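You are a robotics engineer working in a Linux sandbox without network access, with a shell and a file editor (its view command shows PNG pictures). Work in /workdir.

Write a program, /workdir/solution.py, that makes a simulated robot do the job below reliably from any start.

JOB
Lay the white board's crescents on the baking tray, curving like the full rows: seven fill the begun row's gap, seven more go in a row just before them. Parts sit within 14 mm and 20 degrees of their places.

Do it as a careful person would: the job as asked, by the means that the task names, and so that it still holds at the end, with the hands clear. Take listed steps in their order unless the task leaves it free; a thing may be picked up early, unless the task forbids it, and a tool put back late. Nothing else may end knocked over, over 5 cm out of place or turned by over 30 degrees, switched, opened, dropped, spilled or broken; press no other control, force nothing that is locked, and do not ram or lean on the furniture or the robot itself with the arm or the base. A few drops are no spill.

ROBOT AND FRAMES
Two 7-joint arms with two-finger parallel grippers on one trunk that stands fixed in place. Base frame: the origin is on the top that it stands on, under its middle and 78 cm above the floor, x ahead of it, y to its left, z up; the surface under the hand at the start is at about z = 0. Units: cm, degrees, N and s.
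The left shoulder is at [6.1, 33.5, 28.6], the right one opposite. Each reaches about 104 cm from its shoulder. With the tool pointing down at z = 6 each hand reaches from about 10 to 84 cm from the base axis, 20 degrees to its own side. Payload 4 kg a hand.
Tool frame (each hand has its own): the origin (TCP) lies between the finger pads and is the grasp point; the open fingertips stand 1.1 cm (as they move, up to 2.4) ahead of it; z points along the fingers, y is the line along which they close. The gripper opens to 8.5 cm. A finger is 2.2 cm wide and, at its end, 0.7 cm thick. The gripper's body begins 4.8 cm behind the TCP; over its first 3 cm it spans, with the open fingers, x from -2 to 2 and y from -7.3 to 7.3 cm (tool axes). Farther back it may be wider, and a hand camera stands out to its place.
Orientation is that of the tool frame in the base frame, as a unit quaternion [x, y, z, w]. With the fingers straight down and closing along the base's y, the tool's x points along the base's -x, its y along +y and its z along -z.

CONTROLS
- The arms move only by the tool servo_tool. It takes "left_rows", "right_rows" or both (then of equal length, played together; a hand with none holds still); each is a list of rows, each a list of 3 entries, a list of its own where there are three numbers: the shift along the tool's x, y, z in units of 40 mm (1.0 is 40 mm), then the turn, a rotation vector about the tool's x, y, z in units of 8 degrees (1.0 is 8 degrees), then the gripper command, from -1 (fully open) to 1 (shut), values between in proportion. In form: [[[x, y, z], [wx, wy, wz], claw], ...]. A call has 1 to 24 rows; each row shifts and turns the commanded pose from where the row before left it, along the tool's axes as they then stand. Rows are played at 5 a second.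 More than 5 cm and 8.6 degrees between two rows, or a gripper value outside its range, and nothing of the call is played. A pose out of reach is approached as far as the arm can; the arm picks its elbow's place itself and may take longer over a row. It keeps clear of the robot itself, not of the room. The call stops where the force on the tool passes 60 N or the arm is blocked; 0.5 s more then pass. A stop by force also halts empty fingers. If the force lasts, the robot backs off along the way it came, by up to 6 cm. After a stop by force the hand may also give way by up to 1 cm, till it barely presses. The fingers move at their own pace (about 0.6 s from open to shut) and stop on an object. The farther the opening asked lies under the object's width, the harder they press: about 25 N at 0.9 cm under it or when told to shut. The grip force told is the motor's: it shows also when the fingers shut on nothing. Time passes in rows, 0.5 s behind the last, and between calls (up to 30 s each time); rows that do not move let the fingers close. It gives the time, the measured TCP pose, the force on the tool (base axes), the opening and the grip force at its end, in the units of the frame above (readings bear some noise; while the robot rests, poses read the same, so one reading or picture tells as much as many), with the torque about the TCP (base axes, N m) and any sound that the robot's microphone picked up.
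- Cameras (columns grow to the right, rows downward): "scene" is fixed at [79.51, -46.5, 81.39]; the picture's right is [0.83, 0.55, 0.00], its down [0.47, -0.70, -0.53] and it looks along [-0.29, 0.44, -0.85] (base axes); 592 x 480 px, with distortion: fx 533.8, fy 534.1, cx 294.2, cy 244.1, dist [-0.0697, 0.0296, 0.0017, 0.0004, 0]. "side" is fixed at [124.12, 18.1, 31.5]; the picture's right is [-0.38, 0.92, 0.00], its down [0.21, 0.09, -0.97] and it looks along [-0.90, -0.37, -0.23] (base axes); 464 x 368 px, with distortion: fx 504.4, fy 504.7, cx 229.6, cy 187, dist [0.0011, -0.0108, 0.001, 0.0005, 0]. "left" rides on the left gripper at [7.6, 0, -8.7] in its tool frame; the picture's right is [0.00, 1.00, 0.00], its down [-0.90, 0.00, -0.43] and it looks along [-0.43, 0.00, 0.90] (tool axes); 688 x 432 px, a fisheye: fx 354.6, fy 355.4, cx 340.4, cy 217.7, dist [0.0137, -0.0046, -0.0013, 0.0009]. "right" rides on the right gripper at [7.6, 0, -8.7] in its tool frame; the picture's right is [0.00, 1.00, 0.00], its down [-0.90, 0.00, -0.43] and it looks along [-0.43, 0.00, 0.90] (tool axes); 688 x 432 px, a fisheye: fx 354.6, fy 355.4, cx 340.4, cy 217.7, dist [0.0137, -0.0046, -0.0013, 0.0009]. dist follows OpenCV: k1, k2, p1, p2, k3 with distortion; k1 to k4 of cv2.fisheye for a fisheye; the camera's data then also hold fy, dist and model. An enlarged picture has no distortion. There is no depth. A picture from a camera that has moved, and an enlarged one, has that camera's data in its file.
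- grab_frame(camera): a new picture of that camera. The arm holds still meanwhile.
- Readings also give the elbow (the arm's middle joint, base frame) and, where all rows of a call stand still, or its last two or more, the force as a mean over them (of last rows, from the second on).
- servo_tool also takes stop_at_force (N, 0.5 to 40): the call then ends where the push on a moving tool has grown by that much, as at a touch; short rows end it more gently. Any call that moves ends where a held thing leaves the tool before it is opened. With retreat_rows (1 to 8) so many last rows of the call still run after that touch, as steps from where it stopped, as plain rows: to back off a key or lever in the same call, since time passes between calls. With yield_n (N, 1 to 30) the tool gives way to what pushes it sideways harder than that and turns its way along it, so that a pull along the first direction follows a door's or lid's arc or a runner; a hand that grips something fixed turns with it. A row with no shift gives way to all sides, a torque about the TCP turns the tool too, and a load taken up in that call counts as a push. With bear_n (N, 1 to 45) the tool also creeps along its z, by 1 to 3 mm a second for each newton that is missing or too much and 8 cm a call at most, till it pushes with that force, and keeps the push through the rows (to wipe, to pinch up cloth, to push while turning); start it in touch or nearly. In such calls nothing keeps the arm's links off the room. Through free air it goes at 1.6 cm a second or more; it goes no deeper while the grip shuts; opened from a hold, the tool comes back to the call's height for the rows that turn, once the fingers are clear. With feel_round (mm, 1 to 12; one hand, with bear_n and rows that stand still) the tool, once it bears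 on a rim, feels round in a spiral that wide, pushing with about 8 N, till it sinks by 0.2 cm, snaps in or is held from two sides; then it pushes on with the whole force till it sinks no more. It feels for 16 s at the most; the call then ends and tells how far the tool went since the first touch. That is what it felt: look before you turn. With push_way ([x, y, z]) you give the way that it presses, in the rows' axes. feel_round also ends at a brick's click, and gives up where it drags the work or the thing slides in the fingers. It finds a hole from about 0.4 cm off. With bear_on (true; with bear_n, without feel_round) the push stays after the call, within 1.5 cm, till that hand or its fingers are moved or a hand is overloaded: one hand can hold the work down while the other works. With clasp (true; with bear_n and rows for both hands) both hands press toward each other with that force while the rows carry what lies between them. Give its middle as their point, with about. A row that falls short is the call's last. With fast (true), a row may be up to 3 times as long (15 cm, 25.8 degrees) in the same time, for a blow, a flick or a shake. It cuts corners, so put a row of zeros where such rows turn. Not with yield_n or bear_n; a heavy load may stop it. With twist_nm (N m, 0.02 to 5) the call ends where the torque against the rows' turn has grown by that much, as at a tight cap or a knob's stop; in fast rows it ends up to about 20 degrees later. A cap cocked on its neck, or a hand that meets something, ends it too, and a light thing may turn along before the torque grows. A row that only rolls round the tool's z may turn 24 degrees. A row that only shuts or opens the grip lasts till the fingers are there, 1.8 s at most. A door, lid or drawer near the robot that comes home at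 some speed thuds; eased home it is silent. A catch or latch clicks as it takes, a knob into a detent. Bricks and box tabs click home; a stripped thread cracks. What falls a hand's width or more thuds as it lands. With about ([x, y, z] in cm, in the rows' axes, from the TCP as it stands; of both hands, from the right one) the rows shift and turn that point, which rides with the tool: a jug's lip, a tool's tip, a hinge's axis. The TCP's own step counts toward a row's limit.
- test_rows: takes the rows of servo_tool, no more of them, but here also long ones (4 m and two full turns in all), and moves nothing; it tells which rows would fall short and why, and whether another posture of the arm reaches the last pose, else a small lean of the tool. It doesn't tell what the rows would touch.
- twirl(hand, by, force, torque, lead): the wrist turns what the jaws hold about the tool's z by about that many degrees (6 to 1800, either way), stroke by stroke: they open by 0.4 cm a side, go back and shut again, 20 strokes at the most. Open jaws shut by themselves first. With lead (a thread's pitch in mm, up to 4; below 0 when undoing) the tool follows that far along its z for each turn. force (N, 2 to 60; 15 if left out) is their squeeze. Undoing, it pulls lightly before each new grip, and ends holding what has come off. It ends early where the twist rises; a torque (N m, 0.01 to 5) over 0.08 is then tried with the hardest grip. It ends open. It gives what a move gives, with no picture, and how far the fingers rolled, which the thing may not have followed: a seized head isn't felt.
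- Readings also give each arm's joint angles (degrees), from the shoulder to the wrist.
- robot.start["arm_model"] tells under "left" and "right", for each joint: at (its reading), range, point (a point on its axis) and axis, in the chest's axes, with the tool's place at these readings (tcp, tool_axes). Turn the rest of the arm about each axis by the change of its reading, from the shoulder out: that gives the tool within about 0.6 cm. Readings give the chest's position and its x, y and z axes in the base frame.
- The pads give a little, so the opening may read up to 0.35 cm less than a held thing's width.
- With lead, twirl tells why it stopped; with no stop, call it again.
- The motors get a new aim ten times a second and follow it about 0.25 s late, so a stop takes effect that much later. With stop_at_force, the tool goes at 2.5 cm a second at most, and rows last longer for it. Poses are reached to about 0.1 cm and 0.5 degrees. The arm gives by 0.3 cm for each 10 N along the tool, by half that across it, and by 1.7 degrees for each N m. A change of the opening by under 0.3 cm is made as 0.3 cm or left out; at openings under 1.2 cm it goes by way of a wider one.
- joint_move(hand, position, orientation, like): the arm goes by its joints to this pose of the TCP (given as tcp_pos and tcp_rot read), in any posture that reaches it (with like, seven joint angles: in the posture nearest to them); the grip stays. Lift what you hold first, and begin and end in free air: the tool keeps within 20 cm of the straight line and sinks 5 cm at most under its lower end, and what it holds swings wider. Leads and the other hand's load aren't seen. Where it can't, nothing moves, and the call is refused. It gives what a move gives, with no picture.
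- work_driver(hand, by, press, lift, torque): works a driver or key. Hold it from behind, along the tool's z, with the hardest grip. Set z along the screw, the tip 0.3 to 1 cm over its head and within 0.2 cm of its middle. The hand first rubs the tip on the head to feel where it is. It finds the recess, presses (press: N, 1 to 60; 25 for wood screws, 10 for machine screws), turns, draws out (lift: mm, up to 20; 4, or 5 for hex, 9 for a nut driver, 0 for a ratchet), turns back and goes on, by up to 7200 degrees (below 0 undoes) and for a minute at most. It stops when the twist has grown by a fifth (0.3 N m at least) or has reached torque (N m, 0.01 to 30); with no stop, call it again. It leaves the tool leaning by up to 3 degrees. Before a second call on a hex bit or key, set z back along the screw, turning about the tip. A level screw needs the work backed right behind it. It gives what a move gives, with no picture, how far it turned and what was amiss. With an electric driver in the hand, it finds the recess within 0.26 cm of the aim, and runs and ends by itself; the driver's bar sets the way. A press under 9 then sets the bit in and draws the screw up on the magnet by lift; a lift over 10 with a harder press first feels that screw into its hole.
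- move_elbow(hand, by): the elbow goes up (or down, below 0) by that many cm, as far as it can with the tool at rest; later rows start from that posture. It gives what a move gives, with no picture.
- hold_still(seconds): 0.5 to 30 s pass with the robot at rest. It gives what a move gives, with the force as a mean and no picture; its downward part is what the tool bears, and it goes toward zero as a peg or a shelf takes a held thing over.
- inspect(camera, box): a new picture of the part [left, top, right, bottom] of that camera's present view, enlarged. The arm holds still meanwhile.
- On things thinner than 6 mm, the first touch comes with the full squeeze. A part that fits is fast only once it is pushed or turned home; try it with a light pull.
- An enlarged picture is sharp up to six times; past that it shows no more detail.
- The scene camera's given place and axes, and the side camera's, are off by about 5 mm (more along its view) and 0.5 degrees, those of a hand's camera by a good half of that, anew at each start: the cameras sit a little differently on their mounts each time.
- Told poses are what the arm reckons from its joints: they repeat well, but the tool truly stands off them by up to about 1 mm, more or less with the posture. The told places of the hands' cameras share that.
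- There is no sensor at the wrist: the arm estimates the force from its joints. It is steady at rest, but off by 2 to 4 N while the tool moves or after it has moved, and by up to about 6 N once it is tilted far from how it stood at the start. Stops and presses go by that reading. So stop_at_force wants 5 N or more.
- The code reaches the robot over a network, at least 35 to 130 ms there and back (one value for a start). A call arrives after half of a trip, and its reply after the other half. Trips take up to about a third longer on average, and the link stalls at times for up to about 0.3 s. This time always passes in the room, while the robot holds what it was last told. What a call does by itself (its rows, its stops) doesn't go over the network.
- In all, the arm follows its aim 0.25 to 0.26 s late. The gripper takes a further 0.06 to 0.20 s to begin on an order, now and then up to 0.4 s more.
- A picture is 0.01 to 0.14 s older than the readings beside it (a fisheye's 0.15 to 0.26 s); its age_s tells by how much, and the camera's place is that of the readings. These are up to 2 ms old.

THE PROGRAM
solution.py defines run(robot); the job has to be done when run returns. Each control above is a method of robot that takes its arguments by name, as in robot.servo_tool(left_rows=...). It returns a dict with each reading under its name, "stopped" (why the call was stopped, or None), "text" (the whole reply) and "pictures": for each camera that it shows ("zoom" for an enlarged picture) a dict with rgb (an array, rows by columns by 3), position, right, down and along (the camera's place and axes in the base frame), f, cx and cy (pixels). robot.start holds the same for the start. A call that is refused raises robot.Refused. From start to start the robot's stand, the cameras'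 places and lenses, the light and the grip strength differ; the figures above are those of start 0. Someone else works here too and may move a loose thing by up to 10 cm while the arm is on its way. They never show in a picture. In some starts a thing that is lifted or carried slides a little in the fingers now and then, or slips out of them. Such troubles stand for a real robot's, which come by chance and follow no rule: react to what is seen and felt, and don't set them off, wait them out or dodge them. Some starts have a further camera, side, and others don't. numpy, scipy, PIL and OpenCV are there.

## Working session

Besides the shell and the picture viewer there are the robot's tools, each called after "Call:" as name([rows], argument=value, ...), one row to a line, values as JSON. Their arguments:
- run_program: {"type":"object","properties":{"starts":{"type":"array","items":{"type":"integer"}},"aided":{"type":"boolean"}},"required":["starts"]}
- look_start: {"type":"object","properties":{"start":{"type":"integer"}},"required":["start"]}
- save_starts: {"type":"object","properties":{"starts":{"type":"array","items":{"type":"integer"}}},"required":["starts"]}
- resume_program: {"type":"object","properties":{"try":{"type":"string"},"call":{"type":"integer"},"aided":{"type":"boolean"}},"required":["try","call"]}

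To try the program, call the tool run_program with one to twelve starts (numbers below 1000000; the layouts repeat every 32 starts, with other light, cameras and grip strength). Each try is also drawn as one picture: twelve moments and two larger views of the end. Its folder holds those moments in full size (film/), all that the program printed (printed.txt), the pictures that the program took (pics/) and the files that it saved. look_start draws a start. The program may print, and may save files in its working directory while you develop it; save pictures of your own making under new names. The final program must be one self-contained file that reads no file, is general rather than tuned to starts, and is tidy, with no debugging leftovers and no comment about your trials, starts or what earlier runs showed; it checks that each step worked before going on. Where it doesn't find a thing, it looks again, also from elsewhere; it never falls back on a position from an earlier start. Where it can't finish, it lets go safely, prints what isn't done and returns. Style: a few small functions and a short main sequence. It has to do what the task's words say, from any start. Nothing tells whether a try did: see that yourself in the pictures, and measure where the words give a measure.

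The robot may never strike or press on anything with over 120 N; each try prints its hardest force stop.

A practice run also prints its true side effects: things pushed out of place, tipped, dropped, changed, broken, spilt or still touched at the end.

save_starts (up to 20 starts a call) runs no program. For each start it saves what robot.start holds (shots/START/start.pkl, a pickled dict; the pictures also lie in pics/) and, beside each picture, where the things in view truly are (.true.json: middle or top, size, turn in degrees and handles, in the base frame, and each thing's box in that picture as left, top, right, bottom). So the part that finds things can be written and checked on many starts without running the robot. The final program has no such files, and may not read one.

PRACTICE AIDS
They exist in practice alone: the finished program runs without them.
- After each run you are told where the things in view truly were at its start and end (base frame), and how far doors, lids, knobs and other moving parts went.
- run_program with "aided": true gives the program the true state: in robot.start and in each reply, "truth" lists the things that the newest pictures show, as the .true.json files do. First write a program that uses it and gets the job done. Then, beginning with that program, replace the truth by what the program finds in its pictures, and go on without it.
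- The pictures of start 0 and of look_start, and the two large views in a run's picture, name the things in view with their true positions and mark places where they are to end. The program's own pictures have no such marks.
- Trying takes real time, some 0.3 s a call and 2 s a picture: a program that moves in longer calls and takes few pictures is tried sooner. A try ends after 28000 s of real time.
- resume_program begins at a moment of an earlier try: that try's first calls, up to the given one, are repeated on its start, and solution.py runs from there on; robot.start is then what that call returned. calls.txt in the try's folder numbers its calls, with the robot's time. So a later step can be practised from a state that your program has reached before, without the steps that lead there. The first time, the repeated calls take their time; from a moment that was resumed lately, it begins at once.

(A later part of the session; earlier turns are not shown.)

View /workdir/dev/sheet_scene0.png

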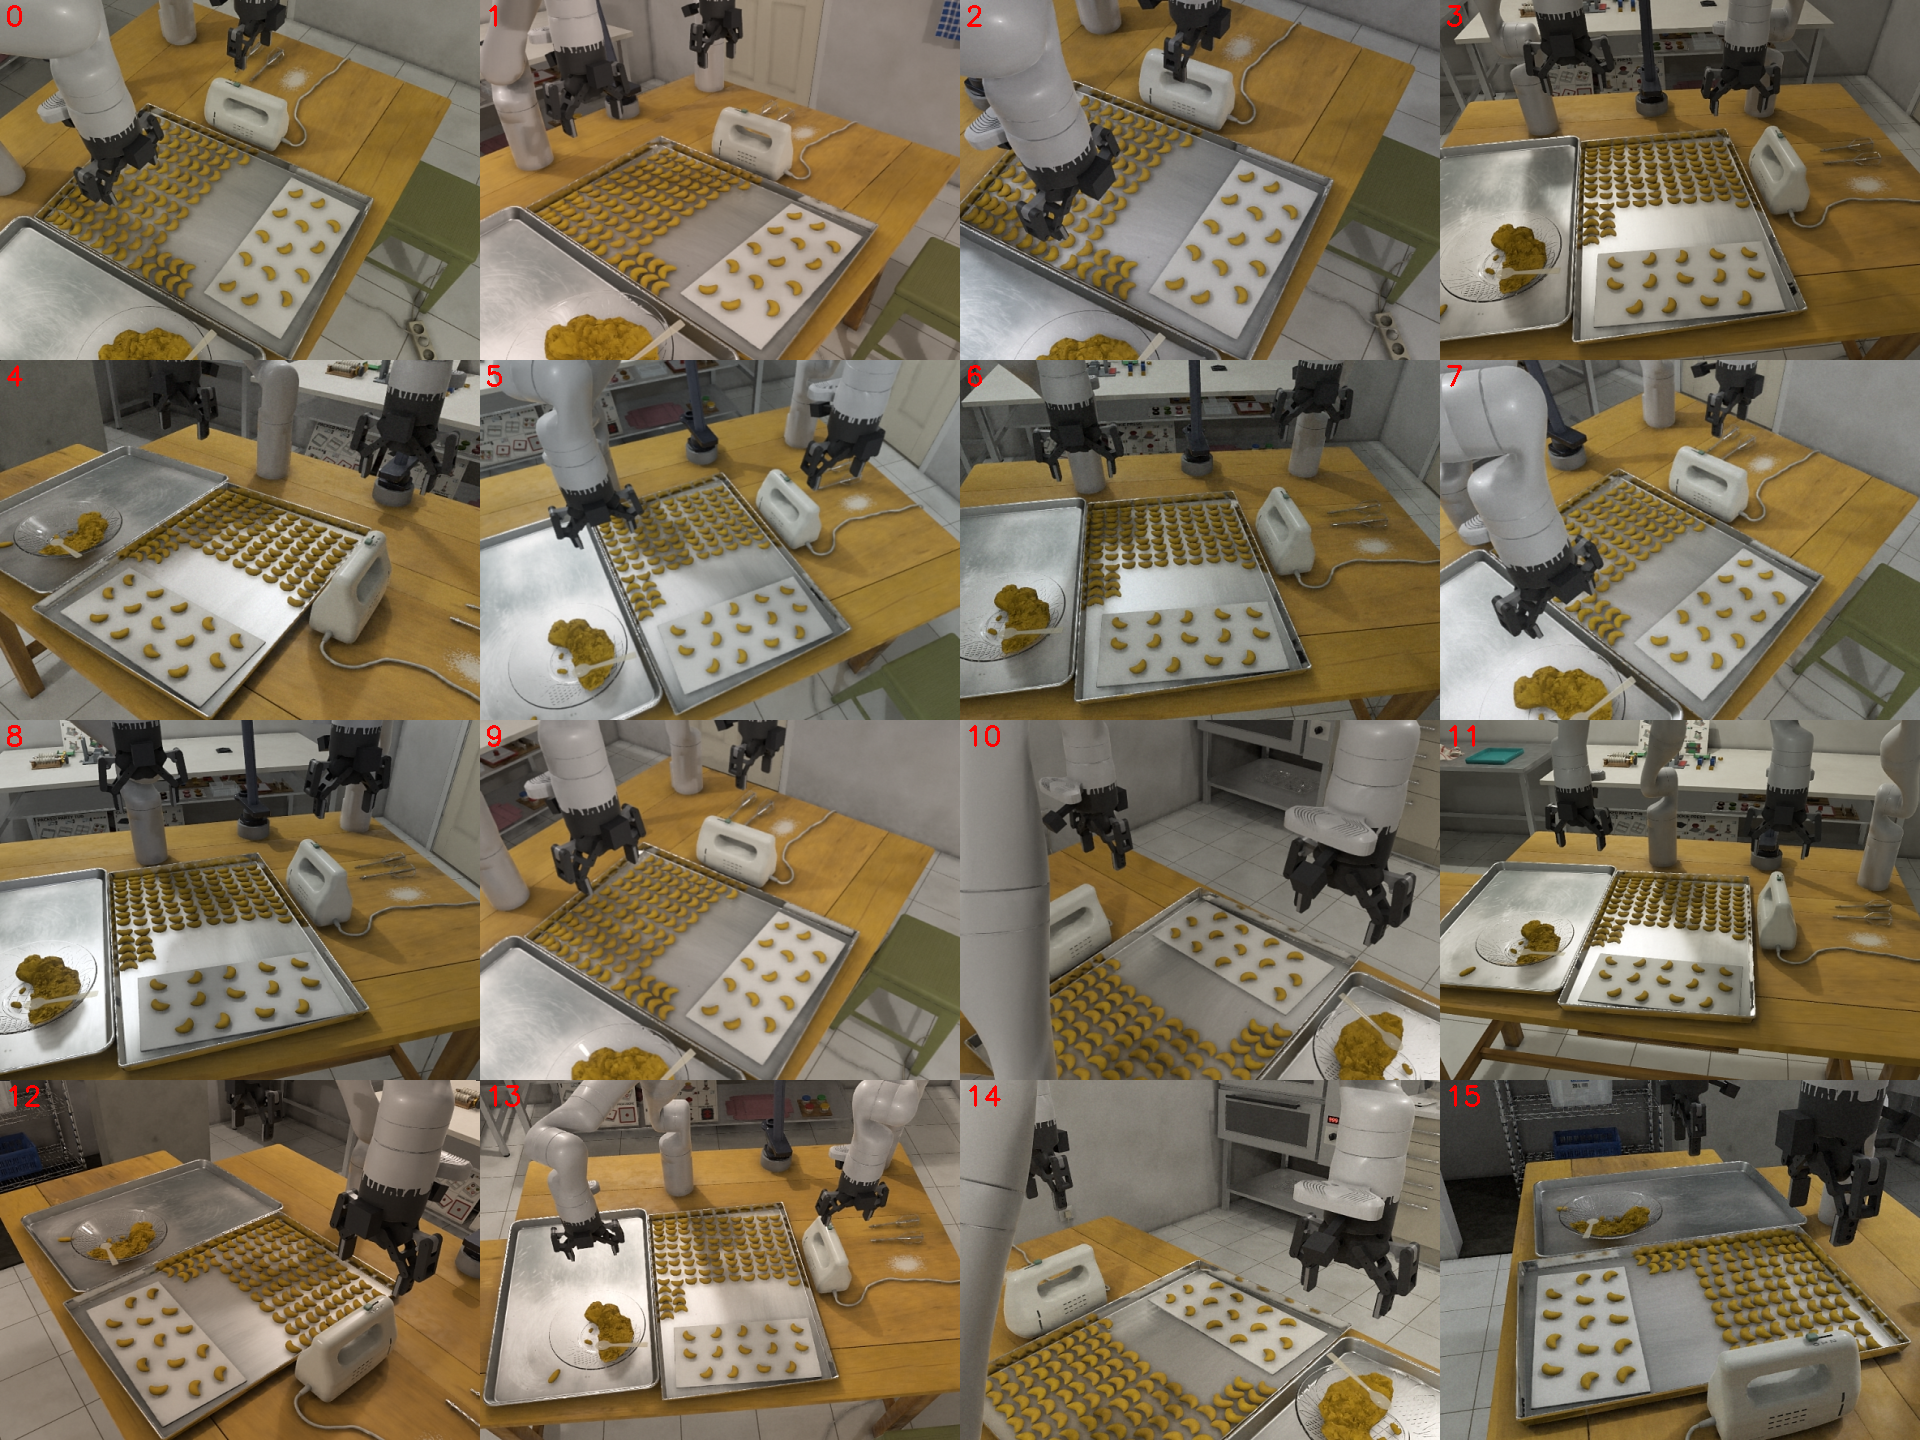

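View /workdir/dev/sheet_right0.png

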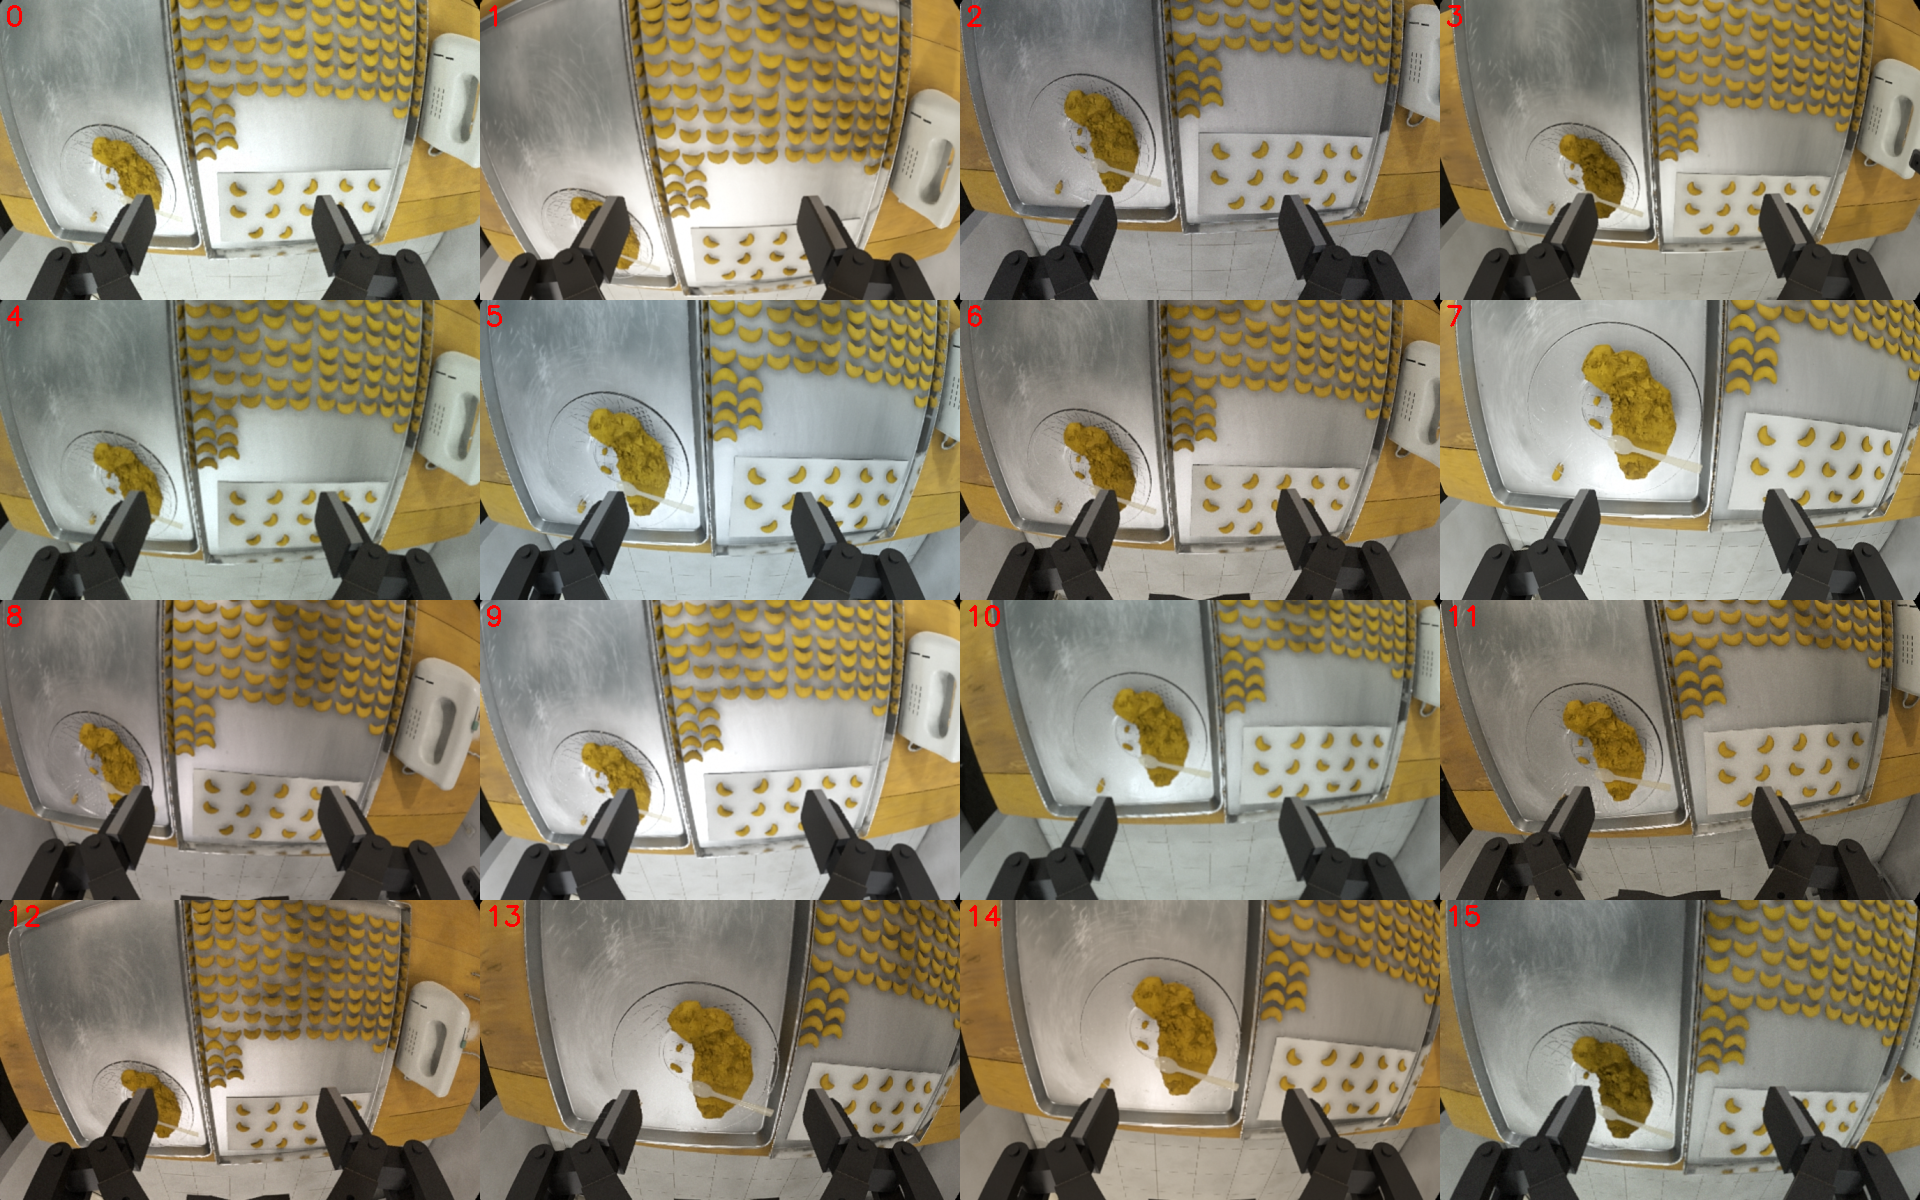

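```bash
cd /workdir; for s in 5 13 21; do echo == $s; python3 - <<E
import json
for c in ['scene','right']:
  t=json.load(open('shots/$s/pics/000_%s.true.json'%c))
  print(c,list(t))
  for x in t['things']:
    if x['name']!='shaped crescent' or ($s==21 and c=='scene'): print(x)
E
done
```

```text
== 5
scene ['time_s', 'things']
{'name': 'dough crescent', 'centre': [45.2, -36.3, 0.8], 'corners': [[44.3, -35.3, 0.9], [45.3, -37.6, 0.9], [46.3, -37.6, 0.8], [45.9, -34.8, 0.5]], 'top_z': 1.5, 'box': [185, 310, 204, 325]}
{'name': 'mixer speed slider', 'centre': [36.2, 7.1, 15.4], 'moves': 'slides', 'axis': [-1.0, -0.04, 0.0], 'now': 0.0, 'shut_open': [0.0, 2.4], 'box': [374, 156, 383, 162]}
right ['time_s', 'things']
{'name': 'dough crescent', 'centre': [45.2, -36.3, 0.8], 'corners': [[44.3, -35.3, 0.9], [45.3, -37.6, 0.9], [46.3, -37.6, 0.8], [45.9, -34.8, 0.5]], 'top_z': 1.5, 'box': [333, 131, 370, 155]}
{'name': 'mixer speed slider', 'centre': [36.2, 7.1, 15.4], 'moves': 'slides', 'axis': [-1.0, -0.04, 0.0], 'now': 0.0, 'shut_open': [0.0, 2.4]}
== 13
scene ['time_s', 'things']
{'name': 'mixer speed slider', 'centre': [44.7, 0.5, 15.4], 'moves': 'slides', 'axis': [-1.0, 0.04, 0.0], 'now': 0.0, 'shut_open': [0.0, 2.4], 'box': [428, 193, 434, 200]}
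{'name': 'dough lump', 'centre': [57.7, -57.8, 2.3], 'corners': [[50.6, -56.7, 2.6], [51.4, -63.5, 2.2], [66.3, -59.7, 2.5], [62.6, -53.0, 2.8]], 'top_z': 4.4, 'box': [128, 294, 190, 377]}
right ['time_s', 'things']
{'name': 'mixer speed slider', 'centre': [44.7, 0.5, 15.4], 'moves': 'slides', 'axis': [-1.0, 0.04, 0.0], 'now': 0.0, 'shut_open': [0.0, 2.4]}
{'name': 'dough lump', 'centre': [57.7, -57.8, 2.3], 'corners': [[50.6, -56.7, 2.6], [51.4, -63.5, 2.2], [66.3, -59.7, 2.5], [62.6, -53.0, 2.8]], 'top_z': 4.4, 'box': [269, 145, 392, 315]}
== 21
scene ['time_s', 'things']
{'name': 'shaped crescent', 'centre': [70.3, -7.1, 1.4], 'size': [3.3, 2.3, 1.2], 'yaw': 79.0, 'tilt': 0, 'foot_top_z': [0.8, 2.0], 'box': [244, 361, 266, 375]}
{'name': 'shaped crescent', 'centre': [65.4, -2.0, 1.4], 'size': [3.3, 2.3, 1.2], 'yaw': 179.0, 'tilt': 0, 'foot_top_z': [0.8, 2.0], 'box': [284, 336, 298, 354]}
{'name': 'shaped crescent', 'centre': [61.2, 2.8, 1.4], 'size': [3.3, 2.3, 1.2], 'yaw': -169.0, 'tilt': 0, 'foot_top_z': [0.8, 2.0], 'box': [315, 319, 331, 336]}
{'name': 'shaped crescent', 'centre': [56.7, 7.9, 1.4], 'size': [3.3, 2.3, 1.2], 'yaw': 83.0, 'tilt': 0, 'foot_top_z': [0.8, 2.0], 'box': [346, 304, 365, 315]}
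{'name': 'shaped crescent', 'centre': [52.7, 12.9, 1.4], 'size': [3.3, 2.3, 1.2], 'yaw': 83.0, 'tilt': 0, 'foot_top_z': [0.8, 2.0], 'box': [375, 289, 394, 300]}
{'name': 'shaped crescent', 'centre': [74.1, -3.7, 1.4], 'size': [3.3, 2.3, 1.2], 'yaw': 86.0, 'tilt': 0, 'foot_top_z': [0.8, 2.0], 'box': [261, 386, 284, 400]}
{'name': 'shaped crescent', 'centre': [69.6, 1.4, 1.4], 'size': [3.3, 2.3, 1.2], 'yaw': -176.0, 'tilt': 0, 'foot_top_z': [0.8, 2.0], 'box': [303, 361, 318, 380]}
{'name': 'shaped crescent', 'centre': [65.4, 6.2, 1.4], 'size': [3.3, 2.3, 1.2], 'yaw': 93.0, 'tilt': 0, 'foot_top_z': [0.8, 2.0], 'box': [332, 345, 353, 356]}
{'name': 'shaped crescent', 'centre': [61.0, 11.4, 1.4], 'size': [3.3, 2.3, 1.2], 'yaw': -169.0, 'tilt': 0, 'foot_top_z': [0.8, 2.0], 'box': [368, 323, 384, 340]}
{'name': 'shaped crescent', 'centre': [56.6, 16.6, 1.4], 'size': [3.3, 2.3, 1.2], 'yaw': 93.0, 'tilt': 0, 'foot_top_z': [0.8, 2.0], 'box': [397, 308, 416, 318]}
{'name': 'shaped crescent', 'centre': [75.7, 2.9, 1.4], 'size': [3.3, 2.3, 1.2], 'yaw': 163.0, 'tilt': 0, 'foot_top_z': [0.8, 2.0], 'box': [307, 396, 325, 417]}
{'name': 'shaped crescent', 'centre': [71.9, 7.6, 1.4], 'size': [3.3, 2.3, 1.2], 'yaw': -173.0, 'tilt': 0, 'foot_top_z': [0.8, 2.0], 'box': [342, 377, 359, 397]}
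{'name': 'shaped crescent', 'centre': [66.9, 12.7, 1.4], 'size': [3.3, 2.3, 1.2], 'yaw': 110.0, 'tilt': 0, 'foot_top_z': [0.8, 2.0], 'box': [373, 354, 394, 369]}
{'name': 'shaped crescent', 'centre': [62.8, 17.8, 1.4], 'size': [3.3, 2.3, 1.2], 'yaw': -175.0, 'tilt': 0, 'foot_top_z': [0.8, 2.0], 'box': [408, 334, 425, 352]}
{'name': 'dough crescent', 'centre': [53.6, -25.1, 0.9], 'corners': [[52.2, -25.2, 0.7], [53.7, -26.4, 0.5], [54.7, -25.5, 0.6], [53.0, -24.1, 0.6]], 'top_z': 1.5, 'box': [160, 275, 178, 288]}
{'name': 'dough crescent', 'centre': [56.2, -22.7, 0.9], 'corners': [[56.0, -24.0, 0.6], [57.2, -23.3, 0.5], [55.7, -21.6, 0.6], [54.9, -22.5, 0.6]], 'top_z': 1.6, 'box': [170, 286, 188, 299]}
right ['time_s', 'things']
{'name': 'dough crescent', 'centre': [53.6, -25.1, 0.9], 'corners': [[52.2, -25.2, 0.7], [53.7, -26.4, 0.5], [54.7, -25.5, 0.6], [53.0, -24.1, 0.6]], 'top_z': 1.5, 'box': [308, 122, 339, 155]}
{'name': 'dough crescent', 'centre': [56.2, -22.7, 0.9], 'corners': [[56.0, -24.0, 0.6], [57.2, -23.3, 0.5], [55.7, -21.6, 0.6], [54.9, -22.5, 0.6]], 'top_z': 1.6, 'box': [333, 149, 366, 180]}
```

View /workdir/dev/sheet_scene1.png

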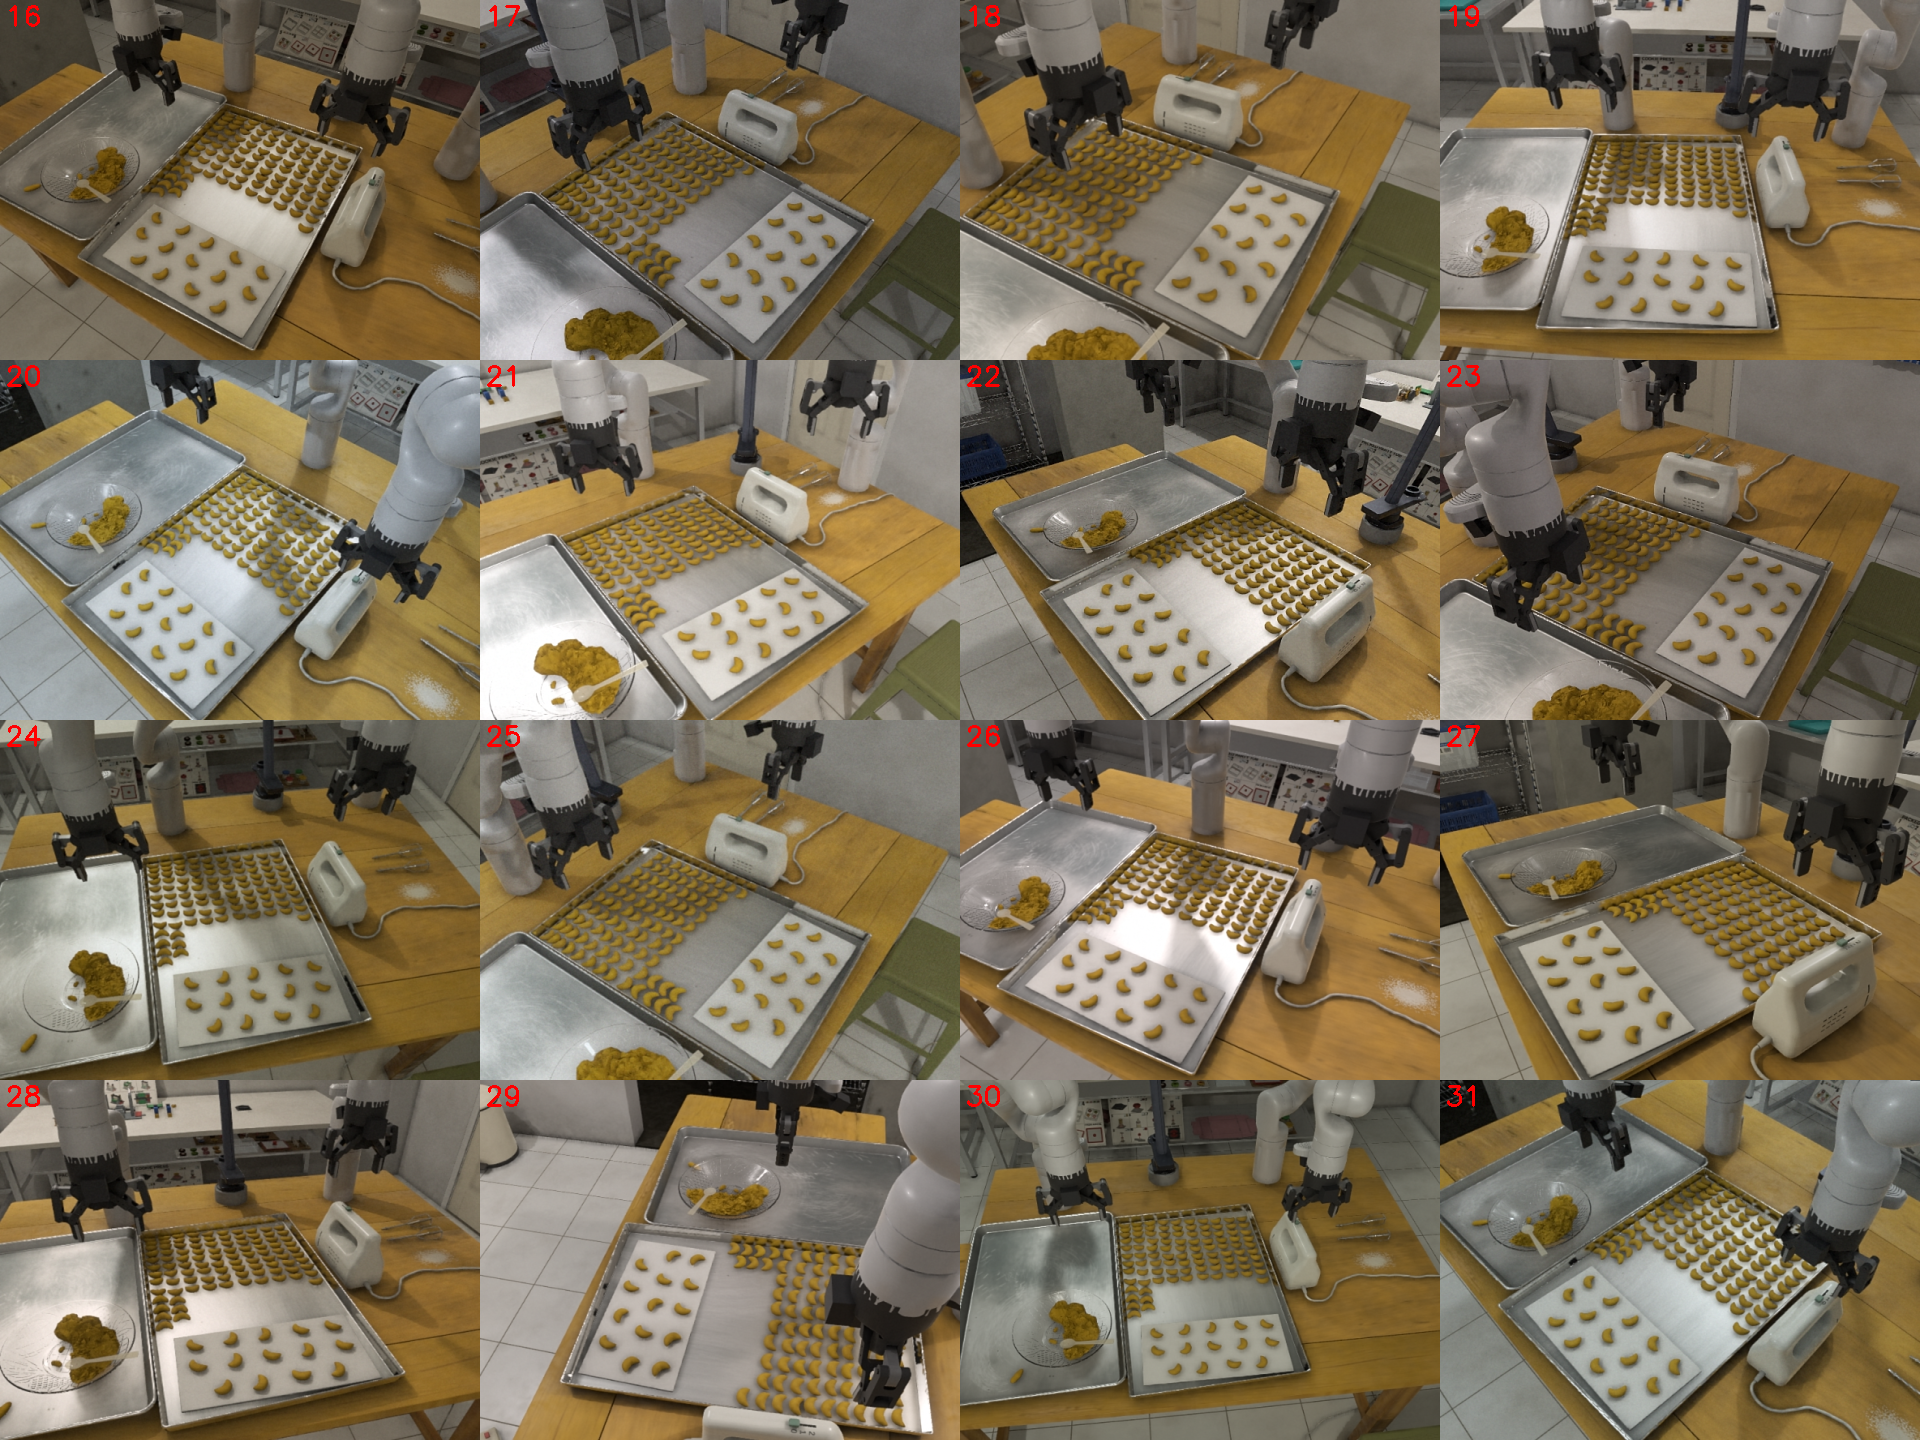

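Call:
look_start(start=21)

```text
time_s: 0.0
left_tcp_pos: [42.4, 17.82, 33.75]
left_tcp_rot: [-0.001, 1.0, 0.0, 0.0]
left_contact_force: [0.0, 0.0, 0.0]
left_moment: [0.0, 0.0, 0.0]
left_finger_gap: 8.51
left_gripper_force: 0.1
left_joint angles: [1.7, 13.4, -26.7, 87.1, 6.0, 80.9, 151.2]
left_elbow: [15.49, 33.29, 69.61]
right_tcp_pos: [53.81, -23.83, 24.62]
right_tcp_rot: [0.0, 1.0, 0.0, 0.0]
right_contact_force: [0.0, 0.0, 0.0]
right_moment: [0.0, 0.0, 0.0]
right_finger_gap: 8.51
right_gripper_force: 0.0
right_joint angles: [-21.2, 38.6, -58.0, 81.3, 32.7, 77.9, 142.2]
right_elbow: [29.81, -43.1, 61.82]
chest position: [-0.02, 0.0, 28.58]
chest axes: [[1.0, 0.0, 0.0], [0.0, 1.0, 0.0], [0.0, 0.0, 1.0]]
pictures: runs/004_start21/pics/000_scene.png, runs/004_start21/pics/000_right.png, runs/004_start21/pics/000_left.png, runs/004_start21/pics/000_side.png
```

View /workdir/runs/004_start21/pics/000_right.png

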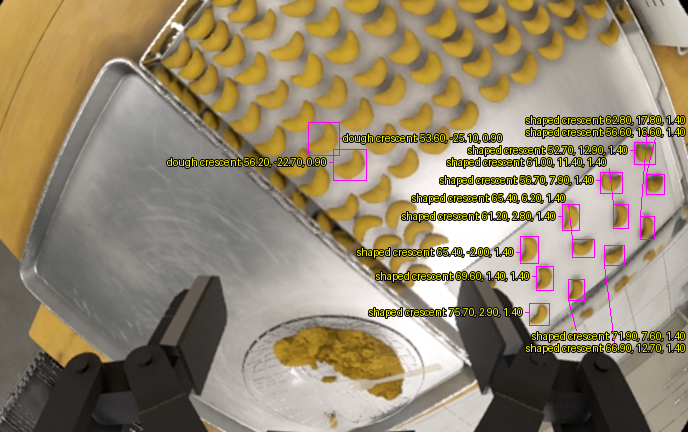

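```bash
cd /workdir; cat > dev/geo.py <<'E'
import pickle, numpy as np, cv2, json
def project(p, P):
    d=np.asarray(P,float)-np.asarray(p['position'])
    x=d@np.asarray(p['right']);y=d@np.asarray(p['down']);z=d@np.asarray(p['along'])
    k=p.get('dist');m=p.get('model')
    if m=='fisheye':
        r=np.hypot(x,y)+1e-9;t=np.arctan2(r,z);t2=t*t
        s=t*(1+t2*(k[0]+t2*(k[1]+t2*(k[2]+t2*k[3]))))/r
        a,b=x*s,y*s
    else:
        z=np.maximum(z,1e-3);a,b=x/z,y/z
        if k is not None:
            r2=a*a+b*b;g=1+r2*(k[0]+r2*(k[1]+r2*k[4]))
            a,b=a*g+2*k[2]*a*b+k[3]*(r2+2*a*a),b*g+k[2]*(r2+2*b*b)+2*k[3]*a*b
    return np.stack([p['cx']+p['f']*a,p['cy']+p.get('fy',p['f'])*b],-1)
def top(p,x0,x1,y0,y1,z,res):
    xs=np.arange(x0,x1,res);ys=np.arange(y0,y1,res)
    X,Y=np.meshgrid(xs,ys,indexing='ij')
    uv=project(p,np.stack([X,Y,np.full_like(X,z)],-1)).astype(np.float32)
    return cv2.remap(p['rgb'],uv[...,0],uv[...,1],cv2.INTER_CUBIC)
def load(s): return pickle.load(open(f'/workdir/shots/{s}/start.pkl','rb'))
def loadpic(path):
    p=json.load(open(path+'.json'));p['rgb']=cv2.imread(path+'.png')[...,::-1].copy();return p
E
python3 - <<'E'
import sys;sys.path.insert(0,'dev')
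from geo import *
d=load(3)
im=top(d['pictures']['right'],25,82,-25,25,1.0,0.05)
for x in range(25,82,5):
    cv2.line(im,(0,int((x-25)/.05)),(15,int((x-25)/.05)),(255,0,0));cv2.putText(im,str(x),(15,int((x-25)/.05)),0,.5,(255,0,0))
for y in range(-25,25,5):
    cv2.line(im,(int((y+25)/.05),0),(int((y+25)/.05),15),(255,0,0));cv2.putText(im,str(y),(int((y+25)/.05),30),0,.5,(255,0,0))
cv2.imwrite('dev/t.png',im[...,::-1])
E
```

```text
(no output)
```

View /workdir/dev/t.png

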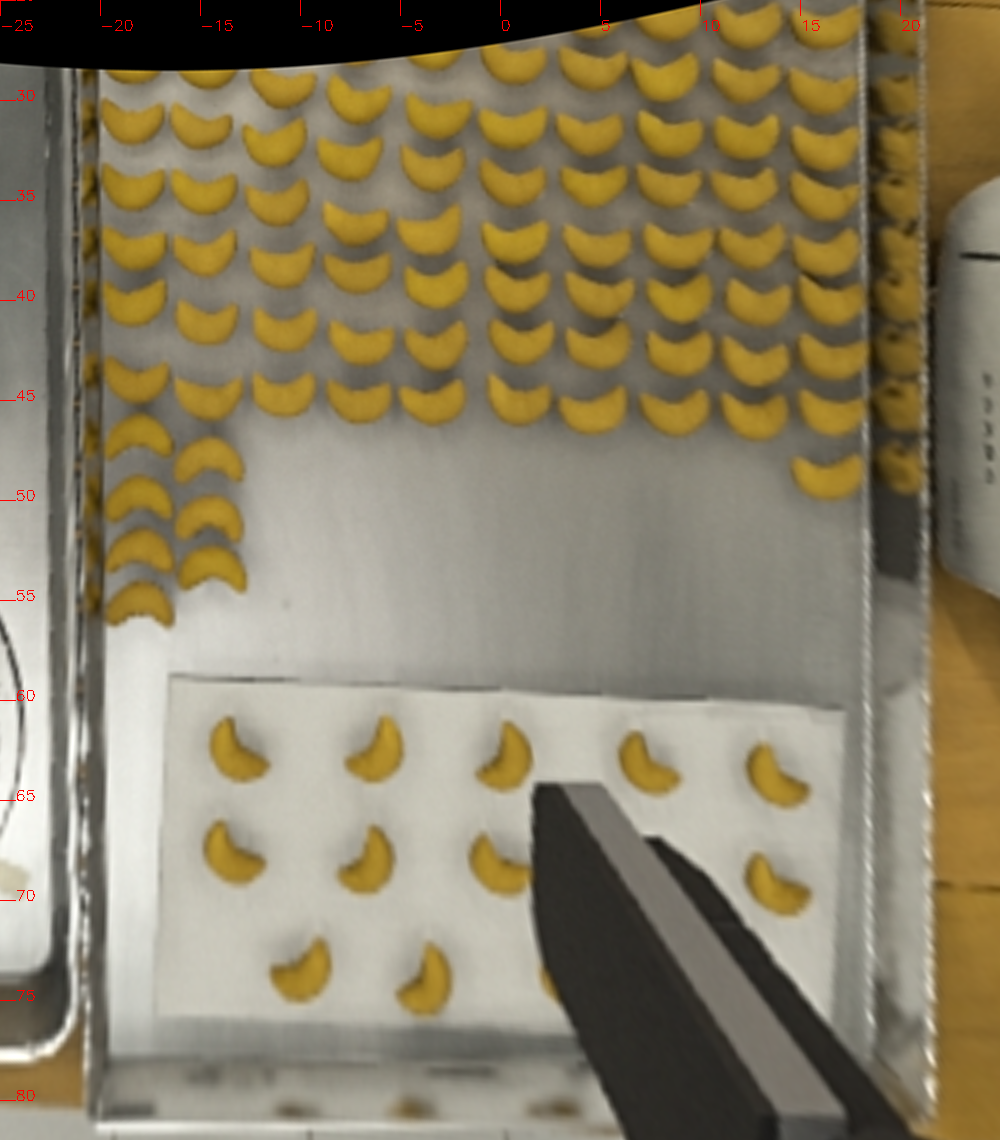

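```bash
cd /workdir; cat > dev/lib0.py <<'E'
import numpy as np, cv2, pickle, time
from scipy.spatial.transform import Rotation as Rot
def down(yaw):
    return Rot.from_euler('z',yaw,degrees=True)*Rot.from_quat([0,1,0,0])
class Arm:
    def __init__(s,robot,side):
        s.r=robot;s.side=side;s.last=robot.start;s.claw=-1
    @property
    def pos(s): return np.array(s.last[s.side+'_tcp_pos'])
    @property
    def rot(s): return Rot.from_quat(s.last[s.side+'_tcp_rot'])
    def show(s,tag=''):
        l=s.last;h=s.side
        print(tag,'t',l['time_s'],l[h+'_tcp_pos'],l[h+'_tcp_rot'],'F',l[h+'_contact_force'],'gap',l[h+'_finger_gap'],'gf',l[h+'_gripper_force'],'q',l[h+'_joint angles'],l['stopped'],list(l.get('pictures',{})))
    def rows(s,pos,rot,claw,step=4.0,turn=8.0):
        p0,r0=s.pos,s.rot
        rv=(r0.inv()*rot).as_rotvec()
        n=int(max(1,np.ceil(np.linalg.norm(pos-p0)/step),np.ceil(np.degrees(np.linalg.norm(rv))/turn)))
        out=[]
        for i in range(n):
            r=r0*Rot.from_rotvec(rv*i/n)
            out.append([(r.inv().apply((pos-p0)/n)/4).tolist(),(np.degrees(rv/n)/8).tolist(),claw])
        return out
    def go(s,pos,rot=None,gap=None,step=4.0,**kw):
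        if gap is not None: s.claw=1-2*gap/8.5
        rows=s.rows(np.array(pos,float),rot if rot is not None else s.rot,s.claw,step)
        for i in range(0,len(rows),24):
            s.last=s.r.servo_tool(**{s.side+'_rows':rows[i:i+24]},**kw)
        s.show('go %s'%np.round(pos,2))
    def grip(s,gap,n=1):
        s.claw=1-2*gap/8.5
        s.last=s.r.servo_tool(**{s.side+'_rows':[[[0,0,0],[0,0,0],s.claw]]*n})
        s.show('grip %.2f'%gap)
E
cat dev/lib0.py > solution.py; cat >> solution.py <<'E'
def run(robot):
    a=Arm(robot,'right')
    print(robot.start.get('truth'))
    a.go([55,-15,22],down(0))
    print(a.last['text'])
    r=robot.grab_frame(camera='right');print(r['text']);print(r.get('truth'))
    a.go([55,-15,12],down(0))
    r=robot.grab_frame(camera='right');print(r.get('truth'))
    r=robot.inspect(camera='right',box=[240,100,440,260]);print(r['text']);print({k:(v.shape if k=='rgb' else v) for k,v in r['pictures']['zoom'].items()})
    for g in [4,3,2.5,2.3,2.0,1.7,1.5,1.4,1.3,1.2,1.0,0.5]:
        a.grip(g)
    a.go([63.5,-13.4,8],down(60),3.5)
    r=robot.grab_frame(camera='right')
    r=robot.inspect(camera='right',box=[260,160,420,320])
    print(robot.test_rows(right_rows=a.rows(np.array([74.6,-3.1,2]),down(60),0)) ['text'])
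    a.go([63.5,-13.4,15],down(0),3.5)
    a.go([50,-15,15],down(90),3.5)
    r=robot.grab_frame(camera='right')
    a.go([50,-15,15],down(0),3.5)
    a.go([50,-15,15],down(-90),3.5)
    r=robot.grab_frame(camera='right')
E
```

```text
(no output)
```

Call:
run_program(starts=[0], aided=true)

```text
start 0: the program ran to its end; ended at 28 s after 27 calls; force stops 0; side effects: none; picture: runs/005_start0/film.png
truly, at the start (base frame, cm): shaped crescent middle [63.9, -26.8, 1.4], turned 38.0 degrees; shaped crescent middle [63.5, -19.8, 1.4], turned 138.0 degrees; shaped crescent middle [63.5, -13.4, 1.4], turned 150.0 degrees; shaped crescent middle [63.5, -6.6, 1.4], turned 42.0 degrees; shaped crescent middle [63.7, -0.2, 1.4], turned 42.0 degrees; shaped crescent middle [69.0, -26.8, 1.4], turned 46.0 degrees; shaped crescent middle [69.0, -20.0, 1.4], turned 143.0 degrees; shaped crescent middle [68.9, -13.6, 1.4], turned 52.0 degrees; shaped crescent middle [69.0, -6.8, 1.4], turned 150.0 degrees; shaped crescent middle [69.1, 0.1, 1.4], turned 52.0 degrees; shaped crescent middle [74.6, -22.9, 1.4], turned 122.0 degrees; shaped crescent middle [74.7, -16.8, 1.4], turned 146.0 degrees; shaped crescent middle [74.3, -9.7, 1.4], turned 69.0 degrees; shaped crescent middle [74.6, -3.1, 1.4], turned 144.0 degrees; mixer speed slider middle [41.2, 10.5, 15.4], slid to 0.0 (shut 0.0, open 2.4); hand mixer middle [44.1, 10.8, 7.5], turned 94.0 degrees
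truly, at the end (base frame, cm): shaped crescent middle [63.9, -26.8, 1.4], turned 38.0 degrees; shaped crescent middle [63.5, -19.8, 1.4], turned 138.0 degrees; shaped crescent middle [63.5, -13.4, 1.4], turned 150.0 degrees; shaped crescent middle [63.5, -6.6, 1.4], turned 42.0 degrees; shaped crescent middle [63.7, -0.2, 1.4], turned 42.0 degrees; shaped crescent middle [69.0, -26.8, 1.4], turned 46.0 degrees; shaped crescent middle [69.0, -20.0, 1.4], turned 143.0 degrees; shaped crescent middle [68.9, -13.6, 1.4], turned 52.0 degrees; shaped crescent middle [69.0, -6.8, 1.4], turned 150.0 degrees; shaped crescent middle [69.1, 0.1, 1.4], turned 52.0 degrees; shaped crescent middle [74.6, -22.9, 1.4], turned 122.0 degrees; shaped crescent middle [74.7, -16.8, 1.4], turned 146.0 degrees; shaped crescent middle [74.3, -9.7, 1.4], turned 69.0 degrees; shaped crescent middle [74.6, -3.1, 1.4], turned 144.0 degrees; mixer speed slider middle [41.2, 10.5, 15.4], slid to 0.0 (shut 0.0, open 2.4); square-cornered baking tray middle [50.1, -15.0, 1.5], turned 94.0 degrees
truly, parts that move: mixer speed slider slides from 0 (shut) to 24 (open) mm: 0 at the start, 0 to 0 on the way, 0 at the end
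ne []
grip 2.30 t 6.8 [55.04, -14.99, 12.05] [-0.003, 1.0, 0.0, 0.0] F [0.5, -1.0, -1.9] gap 2.45 gf 0.1 q [-11.9, 56.9, -65.0, 84.7, 52.8, 72.4, 121.1] None []
grip 2.00 t 7.7 [55.04, -14.99, 12.05] [-0.003, 1.0, 0.0, 0.0] F [0.5, -1.0, -1.9] gap 1.96 gf 0.1 q [-11.9, 56.9, -65.0, 84.7, 52.8, 72.4, 121.1] None []
grip 1.70 t 9.0 [55.04, -14.99, 12.05] [-0.003, 1.0, 0.0, 0.0] F [0.6, -0.9, -1.8] gap 1.64 gf 0.0 q [-11.9, 56.9, -65.0, 84.7, 52.8, 72.4, 121.1] None []
grip 1.50 t 9.7 [55.04, -14.99, 12.05] [-0.003, 1.0, 0.0, 0.0] F [0.5, -1.0, -1.9] gap 1.64 gf 0.1 q [-11.9, 56.9, -65.0, 84.7, 52.8, 72.4, 121.1] None []
grip 1.40 t 11.0 [55.04, -14.99, 12.05] [-0.003, 1.0, 0.0, 0.0] F [0.6, -0.9, -1.8] gap 1.37 gf 0.0 q [-11.9, 56.9, -65.0, 84.7, 52.8, 72.4, 121.1] None []
grip 1.30 t 11.8 [55.04, -14.99, 12.05] [-0.003, 1.0, 0.0, 0.0] F [0.6, -0.9, -1.8] gap 1.37 gf 0.2 q [-11.9, 56.9, -65.0, 84.7, 52.8, 72.4, 121.1] None []
grip 1.20 t 12.5 [55.04, -14.99, 12.05] [-0.003, 1.0, 0.0, 0.0] F [0.6, -1.0, -1.9] gap 1.37 gf 0.1 q [-11.9, 56.9, -65.0, 84.7, 52.8, 72.4, 121.1] None []
grip 1.00 t 13.3 [55.04, -14.99, 12.05] [-0.003, 1.0, 0.0, 0.0] F [0.6, -0.9, -1.8] gap 1.04 gf 0.1 q [-11.9, 56.9, -65.0, 84.7, 52.8, 72.4, 121.1] None []
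grip 0.50 t 14.3 [55.04, -14.99, 12.05] [-0.003, 1.0, 0.0, 0.0] F [0.6, -0.9, -1.8] gap 0.49 gf 0.0 q [-11.9, 56.9, -65.0, 84.7, 52.8, 72.4, 121.1] None []
go [ 63.5 -13.4   8. ] t 16.8 [62.72, -13.56, 8.3] [-0.459, 0.888, 0.0, 0.002] F [0.2, 1.0, -0.1] gap 3.47 gf 0.1 q [-8.7, 82.3, -94.2, 67.6, 84.5, 96.7, 175.2] None []
right hand would fall short: row 1, 2, 3, 4, 5 (row 1: joint 7 at its end (1 is at the shoulder); short by 2.4 cm and 2.0 degrees; no clear posture reaches the last pose from here; it does with the tool turned by [4.0, -14.0, 0.0] degrees about the base axes)
go [ 63.5 -13.4  15. ] t 19.0 [63.61, -13.45, 15.11] [-0.001, 1.0, 0.0, 0.0] F [0.6, -0.1, -1.2] gap 3.47 gf 0.0 q [-6.6, 75.1, -93.2, 60.3, 78.5, 100.0, 125.0] None []
go [ 50 -15  15] t 22.0 [52.0, -14.68, 14.92] [-0.607, 0.794, 0.0, -0.001] F [1.1, 0.7, -1.9] gap 3.47 gf 0.2 q [-10.1, 87.7, -117.4, 88.7, 88.0, 117.5, 175.2] None []
go [ 50 -15  15] t 24.6 [50.0, -14.99, 14.99] [-0.003, 1.0, 0.0, 0.001] F [-0.2, 0.9, -0.7] gap 3.47 gf 0.1 q [-16.9, 70.4, -95.0, 92.8, 70.3, 93.7, 102.9] None []
go [ 50 -15  15] t 27.7 [49.97, -15.0, 15.09] [0.707, 0.707, -0.001, 0.0] F [0.4, 0.2, -1.1] gap 3.47 gf 0.1 q [-17.0, 61.1, -83.0, 92.5, 61.1, 82.8, 18.2] None []
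```

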